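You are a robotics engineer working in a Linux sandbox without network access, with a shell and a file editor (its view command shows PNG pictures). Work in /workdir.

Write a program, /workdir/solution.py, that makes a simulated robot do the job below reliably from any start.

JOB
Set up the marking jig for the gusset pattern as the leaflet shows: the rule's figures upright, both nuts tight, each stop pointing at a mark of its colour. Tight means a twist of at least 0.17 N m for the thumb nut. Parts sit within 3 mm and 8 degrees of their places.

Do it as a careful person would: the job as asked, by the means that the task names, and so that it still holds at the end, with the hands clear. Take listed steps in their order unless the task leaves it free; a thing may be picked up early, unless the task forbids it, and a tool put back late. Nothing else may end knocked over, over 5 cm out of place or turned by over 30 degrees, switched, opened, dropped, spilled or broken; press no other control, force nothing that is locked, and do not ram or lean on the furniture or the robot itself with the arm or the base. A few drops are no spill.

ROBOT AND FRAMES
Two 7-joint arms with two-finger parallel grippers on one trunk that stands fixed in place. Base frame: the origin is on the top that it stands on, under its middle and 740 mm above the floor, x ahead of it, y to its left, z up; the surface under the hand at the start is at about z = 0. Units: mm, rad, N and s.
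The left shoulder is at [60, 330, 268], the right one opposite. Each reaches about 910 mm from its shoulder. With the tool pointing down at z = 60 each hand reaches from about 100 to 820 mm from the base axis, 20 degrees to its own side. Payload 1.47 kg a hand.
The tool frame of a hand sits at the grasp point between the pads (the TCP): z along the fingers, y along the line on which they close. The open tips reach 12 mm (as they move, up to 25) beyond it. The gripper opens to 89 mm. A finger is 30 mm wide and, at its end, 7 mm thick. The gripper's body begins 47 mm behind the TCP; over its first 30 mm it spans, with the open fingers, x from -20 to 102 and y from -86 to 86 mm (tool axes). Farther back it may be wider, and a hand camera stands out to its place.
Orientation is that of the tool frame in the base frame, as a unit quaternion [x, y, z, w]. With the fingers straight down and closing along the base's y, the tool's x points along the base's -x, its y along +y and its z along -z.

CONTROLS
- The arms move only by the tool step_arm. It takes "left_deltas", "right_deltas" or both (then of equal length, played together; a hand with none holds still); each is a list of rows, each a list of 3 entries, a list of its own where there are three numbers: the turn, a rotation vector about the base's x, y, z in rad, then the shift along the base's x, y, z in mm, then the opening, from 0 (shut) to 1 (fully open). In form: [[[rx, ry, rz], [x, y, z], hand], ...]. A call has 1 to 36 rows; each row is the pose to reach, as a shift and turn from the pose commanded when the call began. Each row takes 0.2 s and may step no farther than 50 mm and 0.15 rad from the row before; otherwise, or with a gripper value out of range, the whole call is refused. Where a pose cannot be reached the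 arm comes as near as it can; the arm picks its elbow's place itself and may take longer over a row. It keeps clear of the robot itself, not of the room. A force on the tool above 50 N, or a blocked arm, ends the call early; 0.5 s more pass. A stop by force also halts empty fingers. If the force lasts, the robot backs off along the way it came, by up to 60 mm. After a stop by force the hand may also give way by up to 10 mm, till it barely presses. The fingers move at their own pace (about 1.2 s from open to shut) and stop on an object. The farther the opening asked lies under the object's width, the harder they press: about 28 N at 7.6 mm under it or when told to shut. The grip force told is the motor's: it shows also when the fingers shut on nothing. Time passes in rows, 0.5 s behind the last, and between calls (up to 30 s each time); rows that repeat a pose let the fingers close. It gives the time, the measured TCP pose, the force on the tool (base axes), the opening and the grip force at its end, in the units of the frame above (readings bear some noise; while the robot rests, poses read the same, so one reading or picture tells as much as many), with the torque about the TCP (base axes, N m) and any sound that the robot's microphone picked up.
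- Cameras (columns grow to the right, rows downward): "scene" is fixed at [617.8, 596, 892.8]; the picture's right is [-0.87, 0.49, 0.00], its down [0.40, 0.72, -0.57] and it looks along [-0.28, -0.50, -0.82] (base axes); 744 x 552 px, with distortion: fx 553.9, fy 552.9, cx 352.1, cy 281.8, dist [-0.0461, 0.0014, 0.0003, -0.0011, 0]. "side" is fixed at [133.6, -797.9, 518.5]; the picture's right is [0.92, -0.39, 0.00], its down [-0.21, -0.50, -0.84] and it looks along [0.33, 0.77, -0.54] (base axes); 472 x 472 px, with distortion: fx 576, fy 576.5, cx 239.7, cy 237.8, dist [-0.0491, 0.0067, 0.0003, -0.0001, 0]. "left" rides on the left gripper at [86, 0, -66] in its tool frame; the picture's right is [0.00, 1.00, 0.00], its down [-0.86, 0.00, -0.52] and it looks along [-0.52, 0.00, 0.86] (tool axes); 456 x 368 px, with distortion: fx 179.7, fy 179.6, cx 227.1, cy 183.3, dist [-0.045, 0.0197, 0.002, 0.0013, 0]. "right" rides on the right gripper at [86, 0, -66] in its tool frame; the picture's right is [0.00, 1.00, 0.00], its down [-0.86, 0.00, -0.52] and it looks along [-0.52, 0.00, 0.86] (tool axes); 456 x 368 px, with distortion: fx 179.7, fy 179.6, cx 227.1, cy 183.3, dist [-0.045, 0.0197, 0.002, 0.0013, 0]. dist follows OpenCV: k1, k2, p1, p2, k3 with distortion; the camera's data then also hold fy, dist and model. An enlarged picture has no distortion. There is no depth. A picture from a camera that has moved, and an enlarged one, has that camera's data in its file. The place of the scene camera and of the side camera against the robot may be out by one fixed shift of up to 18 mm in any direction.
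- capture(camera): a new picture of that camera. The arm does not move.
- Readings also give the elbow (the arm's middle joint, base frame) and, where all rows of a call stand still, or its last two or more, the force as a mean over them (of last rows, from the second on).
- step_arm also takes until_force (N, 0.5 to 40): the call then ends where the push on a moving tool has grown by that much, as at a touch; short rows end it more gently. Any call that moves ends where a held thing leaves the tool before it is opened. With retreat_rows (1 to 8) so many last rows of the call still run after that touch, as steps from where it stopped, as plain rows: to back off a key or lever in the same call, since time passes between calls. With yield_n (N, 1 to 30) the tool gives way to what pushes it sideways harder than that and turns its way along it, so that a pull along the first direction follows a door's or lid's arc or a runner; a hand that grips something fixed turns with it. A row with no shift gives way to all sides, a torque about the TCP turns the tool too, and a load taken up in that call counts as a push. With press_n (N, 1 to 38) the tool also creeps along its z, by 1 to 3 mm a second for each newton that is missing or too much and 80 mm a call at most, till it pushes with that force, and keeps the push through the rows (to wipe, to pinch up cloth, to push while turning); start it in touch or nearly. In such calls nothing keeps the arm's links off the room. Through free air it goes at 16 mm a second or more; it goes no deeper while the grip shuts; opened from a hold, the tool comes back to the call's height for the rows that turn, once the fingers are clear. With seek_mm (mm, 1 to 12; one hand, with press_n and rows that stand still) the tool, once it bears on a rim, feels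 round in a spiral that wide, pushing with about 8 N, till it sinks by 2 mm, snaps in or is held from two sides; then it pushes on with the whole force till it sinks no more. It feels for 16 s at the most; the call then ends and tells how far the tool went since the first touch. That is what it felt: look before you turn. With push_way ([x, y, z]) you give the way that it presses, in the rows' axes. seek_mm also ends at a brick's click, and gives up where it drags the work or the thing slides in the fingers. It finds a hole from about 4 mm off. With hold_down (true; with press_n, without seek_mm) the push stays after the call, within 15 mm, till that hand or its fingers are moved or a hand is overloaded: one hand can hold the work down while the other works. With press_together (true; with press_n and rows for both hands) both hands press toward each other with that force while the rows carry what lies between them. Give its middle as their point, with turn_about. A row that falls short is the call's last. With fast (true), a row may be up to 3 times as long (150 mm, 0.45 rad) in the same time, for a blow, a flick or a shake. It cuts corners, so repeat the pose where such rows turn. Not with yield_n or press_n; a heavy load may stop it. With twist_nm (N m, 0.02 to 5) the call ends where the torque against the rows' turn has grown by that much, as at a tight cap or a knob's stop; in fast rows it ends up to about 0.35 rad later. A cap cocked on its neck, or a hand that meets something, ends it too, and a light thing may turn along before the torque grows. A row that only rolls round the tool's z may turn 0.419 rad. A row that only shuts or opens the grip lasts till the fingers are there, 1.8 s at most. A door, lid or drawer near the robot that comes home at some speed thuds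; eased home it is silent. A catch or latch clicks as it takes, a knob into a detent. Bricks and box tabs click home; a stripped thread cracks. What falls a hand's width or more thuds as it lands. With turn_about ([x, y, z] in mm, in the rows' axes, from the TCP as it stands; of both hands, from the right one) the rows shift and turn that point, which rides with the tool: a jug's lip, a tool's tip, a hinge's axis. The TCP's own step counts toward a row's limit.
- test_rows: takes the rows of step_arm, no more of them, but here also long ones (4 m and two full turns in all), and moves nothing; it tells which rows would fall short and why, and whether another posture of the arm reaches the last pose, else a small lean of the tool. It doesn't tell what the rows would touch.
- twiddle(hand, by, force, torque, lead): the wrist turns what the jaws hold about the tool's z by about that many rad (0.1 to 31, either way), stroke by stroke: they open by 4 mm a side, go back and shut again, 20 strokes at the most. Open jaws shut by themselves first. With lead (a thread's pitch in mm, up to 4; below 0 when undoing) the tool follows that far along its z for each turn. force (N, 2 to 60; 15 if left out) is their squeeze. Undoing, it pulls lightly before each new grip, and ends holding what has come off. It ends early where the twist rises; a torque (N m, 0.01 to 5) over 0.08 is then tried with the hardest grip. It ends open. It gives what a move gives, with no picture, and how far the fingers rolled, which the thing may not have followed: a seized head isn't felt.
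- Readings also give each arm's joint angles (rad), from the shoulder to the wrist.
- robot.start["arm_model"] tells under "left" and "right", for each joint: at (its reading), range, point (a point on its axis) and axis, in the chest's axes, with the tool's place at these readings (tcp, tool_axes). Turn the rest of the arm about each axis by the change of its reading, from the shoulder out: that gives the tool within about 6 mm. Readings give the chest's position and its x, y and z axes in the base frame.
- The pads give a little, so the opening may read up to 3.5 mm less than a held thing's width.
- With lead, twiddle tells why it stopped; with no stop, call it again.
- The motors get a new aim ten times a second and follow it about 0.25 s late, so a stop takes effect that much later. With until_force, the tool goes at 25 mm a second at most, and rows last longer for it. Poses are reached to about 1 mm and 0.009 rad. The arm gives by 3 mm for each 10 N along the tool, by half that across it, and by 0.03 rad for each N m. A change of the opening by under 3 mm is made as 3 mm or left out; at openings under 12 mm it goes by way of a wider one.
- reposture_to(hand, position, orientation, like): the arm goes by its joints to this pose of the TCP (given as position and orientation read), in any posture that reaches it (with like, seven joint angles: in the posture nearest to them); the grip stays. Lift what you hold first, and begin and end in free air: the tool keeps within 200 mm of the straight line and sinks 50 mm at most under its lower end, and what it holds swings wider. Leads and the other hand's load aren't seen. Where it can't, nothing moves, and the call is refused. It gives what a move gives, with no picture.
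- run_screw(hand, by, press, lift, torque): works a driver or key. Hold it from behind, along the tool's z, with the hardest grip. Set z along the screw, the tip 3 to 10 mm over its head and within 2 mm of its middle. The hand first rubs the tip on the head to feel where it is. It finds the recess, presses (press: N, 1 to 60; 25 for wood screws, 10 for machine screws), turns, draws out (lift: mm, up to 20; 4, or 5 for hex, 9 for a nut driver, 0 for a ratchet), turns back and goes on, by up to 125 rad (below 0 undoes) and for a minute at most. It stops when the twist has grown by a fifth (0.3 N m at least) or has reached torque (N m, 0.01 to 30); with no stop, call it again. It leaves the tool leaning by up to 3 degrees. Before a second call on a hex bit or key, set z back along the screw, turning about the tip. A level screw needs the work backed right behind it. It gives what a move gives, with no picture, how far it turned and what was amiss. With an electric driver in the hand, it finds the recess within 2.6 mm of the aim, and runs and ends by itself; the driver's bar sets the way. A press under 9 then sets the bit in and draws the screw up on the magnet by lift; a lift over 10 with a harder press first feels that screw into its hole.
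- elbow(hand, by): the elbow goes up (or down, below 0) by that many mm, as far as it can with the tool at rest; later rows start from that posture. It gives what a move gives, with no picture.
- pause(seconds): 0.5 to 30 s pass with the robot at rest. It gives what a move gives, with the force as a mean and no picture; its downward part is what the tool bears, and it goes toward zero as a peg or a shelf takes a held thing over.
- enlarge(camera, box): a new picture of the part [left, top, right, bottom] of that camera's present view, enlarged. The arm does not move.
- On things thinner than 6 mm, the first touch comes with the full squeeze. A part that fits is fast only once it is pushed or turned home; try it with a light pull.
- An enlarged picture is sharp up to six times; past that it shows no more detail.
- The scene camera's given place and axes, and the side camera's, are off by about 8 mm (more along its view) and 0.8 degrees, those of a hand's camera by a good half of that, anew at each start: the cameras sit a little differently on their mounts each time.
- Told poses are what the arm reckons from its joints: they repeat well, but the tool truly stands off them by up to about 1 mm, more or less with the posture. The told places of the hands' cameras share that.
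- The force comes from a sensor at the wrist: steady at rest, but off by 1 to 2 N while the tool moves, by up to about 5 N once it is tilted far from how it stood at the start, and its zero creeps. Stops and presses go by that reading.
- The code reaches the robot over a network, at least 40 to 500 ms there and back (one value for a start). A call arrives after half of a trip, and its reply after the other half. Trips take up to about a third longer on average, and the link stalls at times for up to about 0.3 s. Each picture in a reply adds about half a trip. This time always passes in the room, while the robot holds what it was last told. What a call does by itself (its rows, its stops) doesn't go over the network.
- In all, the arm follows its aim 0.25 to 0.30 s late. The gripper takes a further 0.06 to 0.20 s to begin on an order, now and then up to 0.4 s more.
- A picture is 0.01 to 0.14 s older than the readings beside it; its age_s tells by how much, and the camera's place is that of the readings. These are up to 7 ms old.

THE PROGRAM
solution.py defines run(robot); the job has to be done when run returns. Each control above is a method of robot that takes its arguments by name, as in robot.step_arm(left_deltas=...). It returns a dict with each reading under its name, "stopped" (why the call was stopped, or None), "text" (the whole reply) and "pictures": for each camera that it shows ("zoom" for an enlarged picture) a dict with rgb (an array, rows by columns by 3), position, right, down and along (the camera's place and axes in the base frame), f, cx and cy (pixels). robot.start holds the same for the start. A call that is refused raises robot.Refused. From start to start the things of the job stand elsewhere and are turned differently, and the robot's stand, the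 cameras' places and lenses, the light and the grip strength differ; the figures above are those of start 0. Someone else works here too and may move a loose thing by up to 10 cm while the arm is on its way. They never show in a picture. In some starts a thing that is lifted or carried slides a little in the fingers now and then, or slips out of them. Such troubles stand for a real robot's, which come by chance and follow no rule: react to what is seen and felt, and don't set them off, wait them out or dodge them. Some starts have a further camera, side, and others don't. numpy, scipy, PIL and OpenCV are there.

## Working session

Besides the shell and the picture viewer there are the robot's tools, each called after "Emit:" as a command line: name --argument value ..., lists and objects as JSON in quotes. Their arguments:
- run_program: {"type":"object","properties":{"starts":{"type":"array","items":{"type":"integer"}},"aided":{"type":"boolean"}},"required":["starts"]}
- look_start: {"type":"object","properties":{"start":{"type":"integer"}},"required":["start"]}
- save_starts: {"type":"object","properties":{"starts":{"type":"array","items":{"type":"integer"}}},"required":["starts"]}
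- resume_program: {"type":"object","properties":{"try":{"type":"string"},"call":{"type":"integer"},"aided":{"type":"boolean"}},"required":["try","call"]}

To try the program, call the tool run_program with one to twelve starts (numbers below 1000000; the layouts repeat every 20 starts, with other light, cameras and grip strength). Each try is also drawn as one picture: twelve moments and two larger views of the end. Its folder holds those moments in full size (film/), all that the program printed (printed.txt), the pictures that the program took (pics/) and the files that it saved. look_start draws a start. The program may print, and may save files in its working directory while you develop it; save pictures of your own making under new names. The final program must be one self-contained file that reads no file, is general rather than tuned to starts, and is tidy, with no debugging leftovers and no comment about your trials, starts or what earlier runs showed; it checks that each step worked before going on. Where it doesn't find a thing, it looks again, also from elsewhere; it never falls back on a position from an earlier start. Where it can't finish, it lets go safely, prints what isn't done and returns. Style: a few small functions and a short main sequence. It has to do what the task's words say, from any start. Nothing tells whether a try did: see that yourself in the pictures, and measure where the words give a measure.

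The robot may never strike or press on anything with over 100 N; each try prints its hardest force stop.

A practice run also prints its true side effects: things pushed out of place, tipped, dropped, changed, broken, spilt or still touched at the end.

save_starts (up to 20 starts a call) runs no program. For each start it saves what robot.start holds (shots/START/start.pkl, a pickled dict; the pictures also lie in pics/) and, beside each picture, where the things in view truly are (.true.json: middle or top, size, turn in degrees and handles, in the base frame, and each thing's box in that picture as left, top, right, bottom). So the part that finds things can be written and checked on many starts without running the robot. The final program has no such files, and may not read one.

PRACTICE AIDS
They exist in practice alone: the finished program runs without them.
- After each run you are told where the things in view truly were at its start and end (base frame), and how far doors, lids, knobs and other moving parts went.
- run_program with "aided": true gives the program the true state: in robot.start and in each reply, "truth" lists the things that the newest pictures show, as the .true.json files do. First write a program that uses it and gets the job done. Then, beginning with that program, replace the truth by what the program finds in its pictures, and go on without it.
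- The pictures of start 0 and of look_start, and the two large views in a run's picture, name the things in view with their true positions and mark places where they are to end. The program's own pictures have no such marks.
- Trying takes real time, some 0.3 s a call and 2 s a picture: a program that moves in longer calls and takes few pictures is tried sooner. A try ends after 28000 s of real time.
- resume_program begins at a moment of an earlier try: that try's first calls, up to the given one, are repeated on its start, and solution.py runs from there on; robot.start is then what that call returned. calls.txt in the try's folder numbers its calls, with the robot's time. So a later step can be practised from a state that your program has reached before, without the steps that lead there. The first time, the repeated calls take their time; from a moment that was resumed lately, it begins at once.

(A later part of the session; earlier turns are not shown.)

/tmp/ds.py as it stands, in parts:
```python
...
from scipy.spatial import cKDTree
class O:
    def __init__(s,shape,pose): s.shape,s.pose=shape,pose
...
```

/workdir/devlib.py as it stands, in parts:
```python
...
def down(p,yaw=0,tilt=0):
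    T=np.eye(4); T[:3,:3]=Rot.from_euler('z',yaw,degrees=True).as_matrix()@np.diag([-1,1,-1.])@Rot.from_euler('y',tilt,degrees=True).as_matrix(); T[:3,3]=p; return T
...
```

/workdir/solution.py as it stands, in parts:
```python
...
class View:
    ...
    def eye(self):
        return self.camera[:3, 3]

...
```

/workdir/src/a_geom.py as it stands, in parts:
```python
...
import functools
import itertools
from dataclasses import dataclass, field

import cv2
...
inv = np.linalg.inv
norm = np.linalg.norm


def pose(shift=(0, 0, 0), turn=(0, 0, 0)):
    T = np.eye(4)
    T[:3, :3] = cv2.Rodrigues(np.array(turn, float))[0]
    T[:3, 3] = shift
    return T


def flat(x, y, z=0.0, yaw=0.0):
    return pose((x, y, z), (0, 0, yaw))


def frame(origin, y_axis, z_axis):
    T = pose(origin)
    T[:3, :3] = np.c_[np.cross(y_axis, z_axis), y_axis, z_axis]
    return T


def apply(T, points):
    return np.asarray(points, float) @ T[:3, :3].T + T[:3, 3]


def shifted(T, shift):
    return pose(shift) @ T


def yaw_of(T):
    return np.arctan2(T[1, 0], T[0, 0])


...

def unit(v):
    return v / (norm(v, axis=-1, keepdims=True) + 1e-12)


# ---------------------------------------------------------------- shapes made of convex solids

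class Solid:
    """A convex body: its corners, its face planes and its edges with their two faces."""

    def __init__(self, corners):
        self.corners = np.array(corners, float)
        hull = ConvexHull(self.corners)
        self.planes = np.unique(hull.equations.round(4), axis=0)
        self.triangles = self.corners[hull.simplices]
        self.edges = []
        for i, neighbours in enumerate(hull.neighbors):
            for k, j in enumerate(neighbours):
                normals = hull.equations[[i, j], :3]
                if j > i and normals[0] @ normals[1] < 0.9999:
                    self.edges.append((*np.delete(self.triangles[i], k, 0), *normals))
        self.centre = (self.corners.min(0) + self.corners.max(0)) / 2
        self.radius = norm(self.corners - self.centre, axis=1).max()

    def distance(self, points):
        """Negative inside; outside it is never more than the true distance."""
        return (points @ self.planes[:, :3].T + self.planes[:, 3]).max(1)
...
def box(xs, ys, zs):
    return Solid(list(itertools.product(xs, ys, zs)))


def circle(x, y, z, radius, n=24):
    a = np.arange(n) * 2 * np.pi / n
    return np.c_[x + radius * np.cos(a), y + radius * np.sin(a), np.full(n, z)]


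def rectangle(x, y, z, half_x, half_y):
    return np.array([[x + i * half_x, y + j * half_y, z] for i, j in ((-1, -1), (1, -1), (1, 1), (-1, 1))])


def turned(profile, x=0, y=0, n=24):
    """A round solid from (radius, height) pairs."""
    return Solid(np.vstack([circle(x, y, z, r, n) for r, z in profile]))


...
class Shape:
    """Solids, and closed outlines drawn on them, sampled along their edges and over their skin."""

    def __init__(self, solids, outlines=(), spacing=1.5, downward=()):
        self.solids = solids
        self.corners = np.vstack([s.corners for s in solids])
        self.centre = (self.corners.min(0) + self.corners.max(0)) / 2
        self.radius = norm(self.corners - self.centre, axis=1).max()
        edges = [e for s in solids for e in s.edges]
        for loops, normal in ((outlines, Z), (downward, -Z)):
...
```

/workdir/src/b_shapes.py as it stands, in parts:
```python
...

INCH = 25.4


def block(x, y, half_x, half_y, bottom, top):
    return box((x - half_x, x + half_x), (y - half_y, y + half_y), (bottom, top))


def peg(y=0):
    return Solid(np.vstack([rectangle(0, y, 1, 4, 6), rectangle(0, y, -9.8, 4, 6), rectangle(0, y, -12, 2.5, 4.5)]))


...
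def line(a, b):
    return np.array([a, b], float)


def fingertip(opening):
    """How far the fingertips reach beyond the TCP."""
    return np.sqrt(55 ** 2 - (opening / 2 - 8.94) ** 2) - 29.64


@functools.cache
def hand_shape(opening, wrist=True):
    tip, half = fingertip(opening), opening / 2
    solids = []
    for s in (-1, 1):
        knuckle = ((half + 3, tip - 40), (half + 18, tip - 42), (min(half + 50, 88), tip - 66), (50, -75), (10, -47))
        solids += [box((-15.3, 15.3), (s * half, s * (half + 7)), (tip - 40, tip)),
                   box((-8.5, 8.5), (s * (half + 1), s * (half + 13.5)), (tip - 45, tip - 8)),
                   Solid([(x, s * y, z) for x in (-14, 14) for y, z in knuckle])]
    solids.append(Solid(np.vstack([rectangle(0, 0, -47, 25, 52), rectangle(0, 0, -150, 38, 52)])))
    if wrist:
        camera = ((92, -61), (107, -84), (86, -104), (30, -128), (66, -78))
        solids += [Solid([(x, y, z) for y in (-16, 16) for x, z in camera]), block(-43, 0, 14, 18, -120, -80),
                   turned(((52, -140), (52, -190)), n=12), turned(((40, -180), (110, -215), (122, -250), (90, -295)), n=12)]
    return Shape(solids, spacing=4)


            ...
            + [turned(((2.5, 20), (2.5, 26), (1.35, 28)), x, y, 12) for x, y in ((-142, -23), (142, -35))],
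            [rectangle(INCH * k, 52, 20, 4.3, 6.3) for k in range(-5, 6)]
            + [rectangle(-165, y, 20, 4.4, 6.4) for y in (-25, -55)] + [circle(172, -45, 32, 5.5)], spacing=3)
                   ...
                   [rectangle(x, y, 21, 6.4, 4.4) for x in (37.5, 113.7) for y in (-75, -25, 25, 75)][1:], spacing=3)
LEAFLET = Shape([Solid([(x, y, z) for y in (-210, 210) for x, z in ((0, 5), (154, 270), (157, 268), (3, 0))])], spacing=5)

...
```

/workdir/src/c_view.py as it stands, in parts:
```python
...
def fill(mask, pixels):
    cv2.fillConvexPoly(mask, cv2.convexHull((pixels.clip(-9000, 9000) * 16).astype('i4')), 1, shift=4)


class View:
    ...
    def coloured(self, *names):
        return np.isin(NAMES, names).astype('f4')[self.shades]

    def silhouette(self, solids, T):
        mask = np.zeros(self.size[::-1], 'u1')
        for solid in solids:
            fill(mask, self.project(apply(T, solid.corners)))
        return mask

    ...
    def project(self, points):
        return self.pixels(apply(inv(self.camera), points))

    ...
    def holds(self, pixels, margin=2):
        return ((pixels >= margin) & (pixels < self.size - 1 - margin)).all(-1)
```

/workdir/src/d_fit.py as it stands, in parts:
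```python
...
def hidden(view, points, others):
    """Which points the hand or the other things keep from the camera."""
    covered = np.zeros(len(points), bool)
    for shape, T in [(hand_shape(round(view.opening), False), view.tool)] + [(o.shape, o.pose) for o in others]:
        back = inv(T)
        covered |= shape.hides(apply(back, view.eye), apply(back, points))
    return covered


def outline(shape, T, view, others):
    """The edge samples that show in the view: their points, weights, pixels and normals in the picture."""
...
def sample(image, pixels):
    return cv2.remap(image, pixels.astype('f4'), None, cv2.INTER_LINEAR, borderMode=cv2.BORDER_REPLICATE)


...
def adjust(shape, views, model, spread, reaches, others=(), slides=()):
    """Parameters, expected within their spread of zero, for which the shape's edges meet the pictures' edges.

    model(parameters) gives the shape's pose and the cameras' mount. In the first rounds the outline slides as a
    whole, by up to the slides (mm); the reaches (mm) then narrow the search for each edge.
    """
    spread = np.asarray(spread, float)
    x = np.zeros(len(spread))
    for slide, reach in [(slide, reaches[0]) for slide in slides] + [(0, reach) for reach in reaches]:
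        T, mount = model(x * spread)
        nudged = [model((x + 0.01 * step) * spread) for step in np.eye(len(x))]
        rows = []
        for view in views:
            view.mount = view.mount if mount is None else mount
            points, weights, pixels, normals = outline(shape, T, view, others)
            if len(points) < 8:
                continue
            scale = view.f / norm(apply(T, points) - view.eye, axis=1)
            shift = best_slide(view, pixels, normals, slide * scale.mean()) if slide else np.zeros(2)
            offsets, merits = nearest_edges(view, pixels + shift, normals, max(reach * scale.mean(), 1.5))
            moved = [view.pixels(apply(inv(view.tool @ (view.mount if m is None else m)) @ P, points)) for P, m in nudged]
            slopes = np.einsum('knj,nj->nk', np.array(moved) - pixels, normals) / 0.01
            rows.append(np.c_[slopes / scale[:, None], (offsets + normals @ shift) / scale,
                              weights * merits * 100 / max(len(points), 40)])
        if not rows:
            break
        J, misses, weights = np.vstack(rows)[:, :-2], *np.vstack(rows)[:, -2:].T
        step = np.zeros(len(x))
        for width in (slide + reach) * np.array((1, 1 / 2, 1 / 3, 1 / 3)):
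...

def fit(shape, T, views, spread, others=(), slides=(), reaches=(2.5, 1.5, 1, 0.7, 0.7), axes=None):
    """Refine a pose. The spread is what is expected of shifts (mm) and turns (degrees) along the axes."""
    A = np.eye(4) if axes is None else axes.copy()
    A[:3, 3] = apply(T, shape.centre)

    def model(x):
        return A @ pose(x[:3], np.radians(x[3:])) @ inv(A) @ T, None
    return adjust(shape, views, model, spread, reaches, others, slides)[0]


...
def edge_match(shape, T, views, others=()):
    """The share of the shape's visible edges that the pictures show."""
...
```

```bash
cd /workdir
python3 - <<'E'
s=open('src/a_geom.py').read()
s=s.replace('''def unit(v):
    return v / (norm(v, axis=-1, keepdims=True) + 1e-12)
''','''def unit(v):
    return v / (norm(v, axis=-1, keepdims=True) + 1e-12)


def lifted(T, height):
    return shifted(T, (0, 0, height))


def backed(tool, distance):
    return tool @ pose((0, 0, -distance))


def lean_of(tool):
    """How many degrees the tool is off pointing straight down."""
    return np.degrees(np.arccos(np.clip(-tool[2, 2], -1, 1)))


def distinct(directions):
    """The directions without those that repeat or oppose an earlier one."""
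    return directions[~np.triu(abs(directions @ directions.T) > 0.999, 1).any(0)]
''')
s=s.replace('''        self.triangles = self.corners[hull.simplices]
''','')
s=s.replace("np.delete(self.triangles[i], k, 0)","self.corners[np.delete(hull.simplices[i], k)]")
s=s.replace('''        self.centre = (self.corners.min(0) + self.corners.max(0)) / 2
        self.radius = norm(self.corners - self.centre, axis=1).max()

    def distance(self, points):
        """Negative''','''        self.faces = distinct(self.planes[:, :3])
        self.runs = distinct(unit(np.array([b - a for a, b, *_ in self.edges])))
        self.centre = (self.corners.min(0) + self.corners.max(0)) / 2
        self.radius = norm(self.corners - self.centre, axis=1).max()

    def distance(self, points):
        """Negative''')
s=s.replace("sampled along their edges and over their skin.","sampled along their edges.")
s=s.rstrip('\n')+'''


def separation(a, A, b, B):
    """The width of the widest slab between two solids at these poses; negative if they overlap."""
    T = inv(A) @ B
    across = np.cross(a.runs[:, None], b.runs @ T[:3, :3].T).reshape(-1, 3)
    axes = np.vstack([a.faces, b.faces @ T[:3, :3].T, unit(across[norm(across, axis=1) > 0.05])])
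    first, second = a.corners @ axes.T, apply(T, b.corners) @ axes.T
    return np.maximum(first.min(0) - second.max(0), second.min(0) - first.max(0)).max()


class Space:
    """The room that some things take up."""

    def __init__(self, things):
        self.bodies = [(solid, thing.pose) for thing in things for solid in thing.shape.solids]
        corners = [apply(T, solid.corners) for solid, T in self.bodies]
        self.low, self.high = np.array([c.min(0) for c in corners]), np.array([c.max(0) for c in corners])

    def clearance(self, shape, T, enough, hopeless=-np.inf):
        """How far the shape keeps off the things; exact only between hopeless and enough."""
        least = enough
        for solid in shape.solids:
            corners = apply(T, solid.corners)
            gaps = np.maximum(self.low - corners.max(0), corners.min(0) - self.high).max(1)
            for k in np.flatnonzero(gaps < least):
                least = min(least, max(gaps[k], separation(solid, T, *self.bodies[k])))
                if least < hopeless:
                    return least
        return least


'''
open('src/a_geom.py','w').write(s)

s=open('src/b_shapes.py').read()
s=s.replace('''def hand_shape(opening, wrist=True):
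    tip, half = fingertip(opening), opening / 2
''','''def hand_shape(opening, shut_to=None, wrist=True):
    """The hand in its tool frame, fingers first; they include the way that they go in shutting to a width."""
    half, inner = opening / 2, (shut_to or opening) / 2
    tip = max(fingertip(opening), fingertip(2 * inner))
''').replace("box((-15.3, 15.3), (s * half, s * (half + 7))","box((-15.3, 15.3), (s * inner, s * (half + 7))")
a=s.index('LEAFLET = '); 
s=s[:a]+'''LEAFLET = Shape([Solid([(x, y, z) for y in (-210, 210) for x, z in ((0, 0), (0, 5), (154, 270), (300, 0))])], spacing=5)
TABLE = Shape([box((-200, 1000), (-900, 900), (-100, 0))])
TRUNK = Shape([turned(((55, 0), (55, 85)), n=12), block(-10, 0, 90, 26, 75, 113), turned(((25, 100), (25, 700)), -15, 0, 8)]
              + [turned(((r, 0), (r, top)), 60, y, 12) for y in (-330, 330) for r, top in ((67, 15), (52, 330))], spacing=20)


@dataclass(eq=False)
class Kind:
    """A kind of loose part. Its frame has z up and its origin on the face that it sits on in the jig."""
    name: str
    count: int
    shape: Shape
    colours: tuple        # its own, then those of its trim
    waists: list          # boxes that can be gripped: middle, half sizes, the axis to shut along, and a cost
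    likeness: int = 1     # how many turns about z leave it the same
    rests: tuple = ()     # directions that may point up when it is put aside
    entry: float = 0.0    # how far above its seat it meets the jig's studs, pins or slots
    drop: float = 0.0     # how far above its seat the fingers may have to let it go
    lean: float = 60.0    # how many degrees the hand may lean in fitting it
    squeeze: float = 8.0  # how far under its width the fingers are told to shut
    marks: tuple = ()     # points where the trim's colours tell its ends apart

    @functools.cached_property
    def turns(self):
        return [flat(0, 0, 0, 2 * np.pi * k / self.likeness) for k in range(self.likeness)]


SLOTS = INCH * np.arange(-5, 6)
RULE = Kind(
    "rule", 1,
    Shape([block(0, 0, 180, 15, 0, 3)],
          [circle(x, 0, 3, 3.6) for x in (-168, 168)] + [line((x, -14, 3), (x, 14, 3)) for x in (-160, -152.4)]
          + [line((x, y, 3), (x, y + 5, 3)) for x in SLOTS for y in (-10, 9.5)]),
    ("pale", "red"), [((0, 0, 1.5), (12, 15, 1.5), 1, 0)],
    entry=15, drop=4, lean=1, squeeze=2, marks=[(-156.2, y, 3) for y in (-8, 0, 8)])
PATTERN = Kind(
    "pattern", 1,
    Shape([block(0, 0, 152.4, 29, 0, 2)],
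          [circle(-142, 0, 2, 3.1), circle(142, -12, 2, 3.1), circle(-85, -4, 2, 23.2, 48), circle(108, -4, 2, 23.2, 48),
           line((0, -27, 2), (0, 18, 2))]),
    ("cream", "red", "gold", "blue"), [((0, 0, 1), (12, 29, 1), 1, 0)],
    entry=8, drop=6, lean=1, squeeze=1.5, marks=[(x, 25.5, 2) for x in SLOTS])
NUT = Kind(
    "nut", 2,
    Shape([turned(((11.3, 3.8), (12, 4.5), (12, 13.2), (11.3, 13.9))), turned(((7.3, 0), (7.3, 5)))],
          [circle(0, 0, 13.9, 3.5)], downward=[circle(0, 0, 0, 3.5)]),
    ("gold", "cream", "pale"), [((0, 0, 8.9), (3, 12, 4.4), 1, 0)],
    likeness=24, rests=(Z, X, -X), entry=6, lean=1)
FENCE = Kind(
    "fence", 1, Shape([block(0, 0, 10.75, 27.75, 0.2, 17.9), peg(-15), peg(15)]),
    ("dark", "pale"), [((0, 0, 9), (10.75, 16, 8.8), 0, 0), ((0, 0, 9), (10.75, 27.75, 8.8), 1, 0.3)],
    likeness=2, rests=(Z, X, -X, -Z), entry=12)
STOP = Shape([block(0, 0, 7.8, 9.75, 0.3, 19.8), peg(),
              Solid([(x, y, z) for z in (4.8, 9) for x, y in ((-5.9, -9.6), (5.9, -9.6), (0, -18.8))])])
STOP_WAISTS = [((0, 0, 10), (7.8, 9.75, 9.75), 0, 0), ((0, 0, 14.7), (7.8, 9.75, 5.1), 1, 0),
               ((0, 0, 3.9), (3, 4.5, 15.9), 2, 1)]
STOPS = [Kind(f"{name} stop", count, STOP, (colour,), STOP_WAISTS, rests=(Z, X, -X, -Y, -Z), entry=12)
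         for name, colour, count in (("red", "red", 3), ("yellow", "gold", 2), ("blue", "blue", 2))]
SQUARE = Kind(
    "try square", 1,
    Shape([box((-33.5, 37.9), (12.1, 25.3), (0.5, 18.7)), box((-38, 38), (10.6, 27), (0, 1)),
           box((-38, -21.6), (-27.3, 12), (0, 1))], [circle(x, 18.6, 18.7, 2.7, 12) for x in (-20, 24)]),
    ("brown", "table", "dark", "gold"), [((0, 18.7, 11), (14, 6.6, 7.7), 1, 0), ((2.2, 18.7, 11), (35.7, 6.6, 7.7), 0, 1.5)],
    rests=(Z,))
WEIGHT = Kind(
    "weight", 2,
    Shape([turned(((20.6, 0), (20.6, 14.3), (7, 15.3))), turned(((6.8, 14), (6.8, 26))),
           turned(((9.6, 25), (9.6, 35.3), (8.6, 36.3)))]),
    ("gold", "cream", "pale"), [((0, 0, 30), (3, 9.6, 5.5), 1, 0), ((0, 0, 8), (4, 20.6, 6.3), 1, 0.3)],
    likeness=24, rests=(Z,))
PENCIL = Kind(
    "pencil", 1, Shape([turned(((3.9, 0), (3.9, 90), (0.3, 108)), n=12)]),
    ("green", "wood", "dark"), [((0, 0, 70), (1, 3.7, 14), 1, 0)],
    likeness=24, rests=(X,), entry=12, marks=[(0, 0, z) for z in (94, 96, 98)])
KINDS = [RULE, PATTERN, PENCIL, FENCE, SQUARE, WEIGHT, *STOPS, NUT]


@dataclass(eq=False)
class Thing:
    """Something on the bench. A part has a kind, and a place in the jig's frame once it is fitted."""
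    shape: Shape
    pose: np.ndarray
    kind: Kind = None
    place: np.ndarray = None
    moves: int = 0

    @property
    def centre(self):
        return apply(self.pose, self.shape.centre)


'''
s=s.replace("[rectangle(INCH * k, 52, 20, 4.3, 6.3) for k in range(-5, 6)]","[rectangle(x, 52, 20, 4.3, 6.3) for x in SLOTS]").replace("SLOTS = INCH * np.arange(-5, 6)\nRULE","RULE").replace("INCH = 25.4\n","SLOTS = 25.4 * np.arange(-5, 6)\n")
open('src/b_shapes.py','w').write(s)

s=open('src/d_fit.py').read()
s=s.replace("hand_shape(round(view.opening), False)","hand_shape(round(view.opening), wrist=False)")
open('src/d_fit.py','w').write(s)
E
cat > src/d_search.py <<'E'


# ---------------------------------------------------------------- finding things by their colours

CELL = 2.0
PLAN = np.dstack(np.meshgrid(np.arange(60, 760, CELL), np.arange(-860, 860, CELL), 20.0, indexing="ij"))
SURE = 0.62


def grey_of(views):
    """What the jig's grey looks like to this camera, told from the bench top, the bluest large surface."""
    bench = PLAN[50:230:3, 200:660:3].reshape(-1, 3)
    seen = np.vstack([sample(v.smooth, v.project(bench)[None])[0][v.holds(v.project(bench))] for v in views])
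    blueness = seen[:, 2] / (seen[:, 0] + 1)
    return np.median(seen[blueness > np.percentile(blueness, 70)], 0) / TABLE_GREY


def covered_by(view, things):
    mask = view.silhouette(hand_shape(round(view.opening), wrist=False).solids[:6], view.tool)
    for thing in things:
        mask |= view.silhouette(thing.shape.solids, thing.pose)
    return mask


def plan_of(views, masked=()):
    """The colour names on the bench from above, each place taken from the view that sees it most steeply."""
    shades, best = np.full(PLAN.shape[:2], len(NAMES)), np.full(PLAN.shape[:2], np.inf)
    for view in views:
        blind = cv2.dilate(covered_by(view, masked), np.ones((5, 5), 'u1'))
        pixels = view.project(PLAN)
        slant = norm(PLAN[..., :2] - view.eye[:2], axis=2) / view.eye[2]
        better = view.holds(pixels) & (slant < best)
        column, row = pixels[better].round().astype(int).T
        better[better] = clear = blind[row, column] == 0
        shades[better], best[better] = view.shades[row[clear], column[clear]], slant[better]
    return np.append(NAMES, "")[shades]


def find_table(plan):
    """Which cells of the plan lie on the bench top, which is 1.2 m wide."""
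    share = np.convolve((plan == "table").mean(0), np.ones(round(1200 / CELL)), "same")
    return abs(PLAN[..., 1] - PLAN[0, share.argmax(), 1]) < 585


def find_rectangle(share, half_x, half_y):
    """The flat pose of the rectangle that covers most of the share and has least of it just outside."""
    share = cv2.resize(share.astype('f4'), None, fx=0.5, fy=0.5, interpolation=cv2.INTER_AREA)
    middle = round((np.hypot(half_x, half_y) + 20) / (2 * CELL))
    found = []
    for yaw in np.radians(np.arange(0, 180, 2.5)):
        inner, outer = np.zeros((2, 2 * middle + 1, 2 * middle + 1), 'f4')
        for mask, margin in ((inner, 0), (outer, 14)):
            corners = apply(flat(0, 0, 0, yaw), rectangle(0, 0, 0, half_x + margin, half_y + margin))
            fill(mask, corners[:, 1::-1] / (2 * CELL) + middle)
        score = cv2.filter2D(share, -1, inner / inner.sum() - 0.6 * (outer - inner) / (outer - inner).sum(),
                             borderType=cv2.BORDER_CONSTANT)
        found.append((score.max(), *PLAN[::2, ::2].reshape(-1, 3)[score.argmax(), :2], yaw))
    _, x, y, yaw = max(found)
    return flat(x + CELL / 2, y + CELL / 2, 0, yaw)


def find_leaflet(views):
    """The pose at which the leaflet's face is pale and the bench around it is not."""
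    face = np.array([(x, y, 5 + x * 265 / 154) for x in (2, 20, 40, 60) for y in np.linspace(-207, 207, 15)])
    beside = np.vstack([face[:15] - (8, 0, 8), face[::15] - (0, 7, 0), face[14::15] + (0, 7, 0)])
    maps = [cv2.blur(view.coloured("pale"), (3, 3)) - 0.5 for view in views]

    def best(poses):
        def paleness(points):
            pixels = [view.project(points @ poses[:, :3, :3].swapaxes(1, 2) + poses[:, None, :3, 3]) for view in views]
            return sum(sample(m, p) * v.holds(p) for m, v, p in zip(maps, views, pixels)).clip(-0.5, 0.5).mean(1)
        return poses[(paleness(face) - paleness(beside)).argmax()]
    rough = best(np.array([flat(x, y) for x in range(420, 700, 5) for y in range(-400, 400, 5)]))
    return best(np.array([rough @ flat(x, y, 0, yaw) for x in range(-12, 13, 2) for y in range(-12, 13, 2)
                          for yaw in np.radians(np.arange(-6, 6.1, 0.5))]))


def find_blobs(share, radius, count):
    """The middles of up to so many patches on the plan, the thickest first."""
    share = cv2.morphologyEx(share.astype('u1'), cv2.MORPH_CLOSE, cv2.getStructuringElement(cv2.MORPH_ELLIPSE, (5, 5)))
    depth = cv2.distanceTransform(share, cv2.DIST_L2, 5) * CELL
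    places = []
    while len(places) < count and depth.max() > 3.5:
        near = norm(PLAN - PLAN.reshape(-1, 3)[depth.argmax()], axis=2) < max(radius, depth.max() + 14)
        places.append(np.average(PLAN[near], 0, depth[near] ** 2))
        depth[near] = 0
    return places


def match(kind, T, views, others=()):
    """How well the pictures bear out a pose, from 0 to 1: by the edges, and by the colour on each side of them."""
    inside, outside = [[0.0]], [[0.0]]
    for view in views:
        points, _, pixels, normals = outline(kind.shape, T, view, others)
        if len(points):
            step = normals * max(2, 1.3 * view.f / norm(apply(T, points).mean(0) - view.eye))
            probes = np.vstack([pixels + step, pixels - step])[None]
            within = sample(view.silhouette(kind.shape.solids, T), probes)[0] > 0
            alike = covered_by(view, [o for o in others if (o.kind.colours[0] if o.kind else "pale") == kind.colours[0]])
            own, trim = (sample(view.coloured(*names), probes)[0] for names in (kind.colours[:1], kind.colours[1:]))
            inside.append((own + 0.7 * trim)[within])
            outside.append((own * (sample(alike, probes)[0] == 0))[~within])
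    colour = np.concatenate(inside).mean() * (1 - np.concatenate(outside).mean())
    return np.sqrt(colour * edge_match(kind.shape, T, views, others))


def marks_seen(colours, points, views):
    """For each point, the share of the views that show one of the colours there."""
    pixels = [view.project(points) for view in views]
    seen = sum(sample(view.coloured(*colours), p[None])[0] * view.holds(p) for view, p in zip(views, pixels))
    return seen / np.maximum(sum(view.holds(p) for view, p in zip(views, pixels)), 1)


def standing_on(up):
    """The shortest turn that brings this direction to the vertical."""
    return pose(turn=Rotation.align_vectors([Z], [up])[0].as_rotvec())


def bearing(kind, T):
    """The part's axes as far as its likeness lets them be told."""
    x = T[:3, 0]
    return np.r_[T[:3, 2], x if kind.likeness == 1 else np.outer(x, x).ravel() * 0.7 * (kind.likeness == 2)]


@functools.cache
def attitudes(kind):
    """Rotations that cover all distinct ways in which the kind can lie."""
    ups = [unit(np.array(u)) for u in itertools.product((-1, 0, 1), repeat=3) if any(u)]
    ups += [unit(np.array(u)) for s in itertools.product((-1, 1), (-0.41, 0.41)) for u in itertools.permutations((*s, 0))]
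    if kind.likeness > 2:
        ups = [(np.sin(a), 0, np.cos(a)) for a in np.radians(np.arange(0, 181, 15))]
    found = {}
    for up, yaw in itertools.product(ups, np.radians(np.arange(0, 360, 15))):
        R = flat(0, 0, 0, yaw) @ standing_on(up)
        found.setdefault(tuple((bearing(kind, R).round(3) + 0.0).ravel()), R)
    return list(found.values())


def guesses(kind, place, views, others, count=30):
    """The poses near the place whose silhouettes best cover what else has the kind's colour."""
    shape = kind.shape
    cell = min(shape.radius / 15, 2.2)
    half, wander = int(shape.radius / cell) + 2, max(20, 0.8 * shape.radius)
    across, heights = np.arange(-wander, wander, 1.7 * cell), np.arange(4, 30 + wander, 1.7 * cell)
    centres = np.array(list(itertools.product(place[0] + across, place[1] + across, heights)))
    sides = []
    for view in views:
        ray = unit(place - view.eye)
        axes = frame(place, unit(np.cross(ray, X)), ray)[:3, :2].T
        spots = ((centres - place) @ axes.T / cell).round().astype(int)
        span = abs(spots).max()
        steps = cell * np.arange(-span - half, span + half + 1)
        pixels = view.project(place + np.dstack(np.meshgrid(steps, steps)) @ axes)
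        signed = view.coloured(*kind.colours[:1]) + view.coloured(*kind.colours) - 1
        signed[covered_by(view, [o for o in others if o.kind]) > 0] = -0.2
        sides.append((axes, sample(signed, pixels) * view.holds(pixels), (spots + span) @ (1, 2 * span + 1)))
    scored = []
    for R in attitudes(kind):
        total = np.where(centres[:, 2] + ((shape.corners - shape.centre) @ R[2, :3]).min() < -2, -np.inf, 0)
        for axes, signed, spots in sides:
            mask = np.zeros((2 * half + 1, 2 * half + 1), 'f4')
            for solid in shape.solids:
                fill(mask, (solid.corners - shape.centre) @ R[:3, :3].T @ axes.T / cell + half)
            total = total + cv2.matchTemplate(signed, mask, cv2.TM_CCORR).ravel()[spots]
        scored.append((total.max(), pose(centres[total.argmax()]) @ R @ pose(-shape.centre)))
    best = []
    for _, T in sorted(scored, key=first, reverse=True):
        if len(best) < count and all(norm(bearing(kind, T) - bearing(kind, B)) > 0.3 for B in best):
            best.append(T)
    return best


def first(entry):
    return entry[0]


def nudged(kind, T, step, axes=np.eye(4)):
    """The pose shifted (mm) and turned about the part's middle (degrees) along the axes."""
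    A = frame(apply(T, kind.shape.centre), *axes[:3, 1:3].T)
    return A @ pose(step[:3], np.radians(step[3:])) @ inv(A) @ T


def best_fit(kind, starts, views, others, spread=(3, 3, 3, 12, 12, 12), axes=np.eye(4), least=6):
    """The match and the pose of the best fit from these starts; a good one ends the trying after the least number."""
    best = 0, starts[0]
    for rank, T in enumerate(starts):
        T = fit(kind.shape, T, views, spread, others, (3,) * (rank % 2), (2.5, 1.5, 1, 1, 0.7), axes)
        merit = match(kind, T, views, others) * (apply(T, kind.shape.corners)[:, 2].min() > -4)
        if kind.marks and len(views) > 2:
            merit *= 0.7 + min(0.3, 0.7 * marks_seen(kind.colours[1:], apply(T, kind.marks), views).mean())
        best = max(best, (merit, T), key=first)
        if best[0] > 0.82 and rank + 1 >= least:
            break
    return best


def refit(kind, T, views, others, spread, axes=np.eye(4)):
    """The match and the pose of a part that is expected within about the spread of this pose."""
    steps = [np.zeros(6)] * 2 + [sign * step for step in np.diag(spread) if norm(step) > 1.9 for sign in (1, -1)]
    return best_fit(kind, [nudged(kind, T, step, axes) for step in steps], views, others, spread, axes, least=2)


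def locate(kind, place, views, others, hint=None):
    """The match and the pose of what looks most like a part of this kind near the place."""
    if kind in (RULE, PATTERN):
        starts = [flat(*hint[:2, 3], z, yaw_of(hint) + turn) @ flat(x, 0) for z in (21, 4) for x in (0, -14, 14)
                  for turn in (0, np.pi)]
        starts = [fit(kind.shape, T, views, (8, 8, 6, 3, 3, 3), others, (16, 8), (3,)) for T in starts]
        best = best_fit(kind, starts, views, others, (2, 2, 2, 2, 1, 1), hint, least=2)
    else:
        best = best_fit(kind, [hint] * (hint is not None) + guesses(kind, place, views, others), views, others)
        for _ in range(2):
            if 0.4 < best[0] < 0.85:
                best = max(best, refit(kind, best[1], views, others, (3, 3, 3, 9, 9, 9)), key=first)
    merit, T = best
    up = T[:3, :3] @ unit(T[2, :3] * (abs(T[2, :3]) > 0.14))
    level = nudged(kind, T, np.r_[0, 0, 0, np.degrees(np.cross(up, Z))])
    levelled = refit(kind, level, views, others, (1.5, 1.5, 1.5, 0.1, 0.1, 1.5))
    return levelled if levelled[0] > merit - 0.025 else best


E
python3 - <<'E'
s=open('/workdir/src/d_fit.py').read()
s=s.replace("reaches=(2.5, 1.5, 1, 0.7, 0.7), axes=None):","reaches=(2.5, 1.5, 1, 0.7, 0.7), axes=np.eye(4)):")
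s=s.replace('''    A = np.eye(4) if axes is None else axes.copy()
    A[:3, 3] = apply(T, shape.centre)

    def model(x):
        return A @ pose(x[:3], np.radians(x[3:])) @ inv(A) @ T, None
    return adjust(shape, views, model, spread, reaches, others, slides)[0]
''','''    return adjust(shape, views, lambda step: (nudged(shape, T, step, axes), None), spread, reaches, others, slides)[0]
''')
s=s.replace('''def fit(shape, T''','''def nudged(shape, T, step, axes=np.eye(4)):
    """The pose shifted (mm) and turned about the shape's middle (degrees) along the axes."""
    turn = pose(turn=axes[:3, :3] @ np.radians(step[3:]))
    return shifted(turn @ shifted(T, -apply(T, shape.centre)), apply(T, shape.centre) + axes[:3, :3] @ step[:3])


def fit(shape, T''')
s=s.replace("nudged = [model","varied = [model").replace("for P, m in nudged]","for P, m in varied]")
open('/workdir/src/d_fit.py','w').write(s)
s=open('/workdir/src/d_search.py').read()
a=s.index('def first(entry)'); b=s.index('def best_fit')
s=s[:a]+s[b:]
s=s.replace("nudged(kind, T","nudged(kind.shape, T")
open('/workdir/src/d_search.py','w').write(s)
s=open('/workdir/src/a_geom.py').read()
s=s.replace("norm = np.linalg.norm\n","norm = np.linalg.norm\nfirst = operator.itemgetter(0)\n").replace("import itertools\nfrom dataclasses import dataclass, field","import itertools\nimport operator\nfrom dataclasses import dataclass")
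s=s.replace('''    first, second = a.corners @ axes.T, apply(T, b.corners) @ axes.T
    return np.maximum(first.min(0) - second.max(0), second.min(0) - first.max(0)).max()''','''    one, other = a.corners @ axes.T, apply(T, b.corners) @ axes.T
    return np.maximum(one.min(0) - other.max(0), other.min(0) - one.max(0)).max()''')
open('/workdir/src/a_geom.py','w').write(s)
E
sed -i 's/^class O:/class O:\n    kind=None/' /tmp/ds.py
export OMP_NUM_THREADS=1 OPENBLAS_NUM_THREADS=1 PYTHONUNBUFFERED=1; (time python3 /tmp/a3.py) > /tmp/a3.out 2>&1 &
```

```text
(no output)
```

```bash
cd /workdir; grep -rh -i "fall short" runs/*/printed.txt | cut -c1-420 | sort | uniq | head -6; grep -rh -B1 -A3 "test_rows" runs/*/solution.py | cut -c1-200 | sort | uniq | head; grep -rh -i -A3 "until\|lower" runs/008_start0/printed.txt | cut -c1-150 | head -14
```

```text
{'stopped': None, 'text': 'left hand would fall short: row 1, 2 (row 1: the arm would meet the other arm; short by 269.0 mm and 0.0 rad; no clear posture reaches the last pose from here)', 'left hand would fall short': 'row 1, 2 (row 1: the arm would meet the other arm; short by 269.0 mm and 0.0 rad; no clear posture reaches the last pose from here)', 'truth': [{'name': 'marking jig', 'centre': [400.0, 20.0, 18.0], '
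    b.move('left',down([400,130,120]))
    b.snap('left')
    b.zoom_at('left',[400,170,15],60)
    print(robot.test_rows(left_deltas=[[[0,0,0],[0,-500,0],1],[[0,0,0],[0,-900,0],1]]))
    r=robot.enlarge(camera='left',box=[100,100,200,180]); print(r['text'], r.keys())
fence lower None [360.4 184.7  51.1] w 22.0 F [0.  0.3 0.5] M [-0.04  0.02  0.01] g 28.4 t 287.6 []
press5 None [360.6 184.6  51. ] w 22.0 F [-0.6  0.4  3. ] M [0.02 0.1  0.03] g 27.7 t 290.2 ["left joints allow a turn about the tool's z of: [3.491, 
press10 None [360.6 184.6  50.9] w 22.0 F [-5.7  2.  11.8] M [ 0.07 -0.17  0.08] g 28.1 t 292.3 ["left joints allow a turn about the tool's z of: [3.4
press20 None [360.6 184.6  50.9] w 22.0 F [-7.8  3.  18.3] M [0.1  0.24 0.  ] g 28.1 t 294.5 ["left joints allow a turn about the tool's z of: [3.491,
--
lower None [377.4  20.1  45.2] w 58.0 F [0.  0.  0.2] M [ 0.    0.   -0.05] g 17.2 t 322.2 []
open None [377.4  20.   45.1] w 64.0 F [0.  0.  0.3] M [0. 0. 0.] g 0.0 t 323.9 ["left joints allow a turn about the tool's z of: [2.967, -4.014]"]
[([377.0, 20.0, 21.0], -90.0, 0)]
stop grip None [ 417.3 -288.8   56.9] w 20.0 F [0.2 0.5 0.7] M [-0.06  0.05  0.01] g 27.8 t 336.4 ["right joints allow a turn about the tool's z of: [
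--
stop lower None [452.2  -4.8  55.9] w 20.0 F [0.4 0.6 0.6] M [-0.08  0.07  0.02] g 27.6 t 351.3 []
press5 None [452.2  -4.8  55.9] w 20.0 F [-1.6 -0.7  4.9] M [-0.12  0.09  0.01] g 27.7 t 353.9 ["right joints allow a turn about the tool's z of: [4.7
press10 None [452.2  -4.7  55.9] w 20.0 F [-3.1 -1.2 10.1] M [-0.16  0.09  0.03] g 27.7 t 355.9 ["right joints allow a turn about the tool's z of: [4.
press20 None [452.3  -4.6  55.9] w 20.0 F [-7.2 -4.1 19.3] M [-0.25  0.18  0.02] g 28.3 t 357.9 ["right joints allow a turn about the tool's z of: [4.
```

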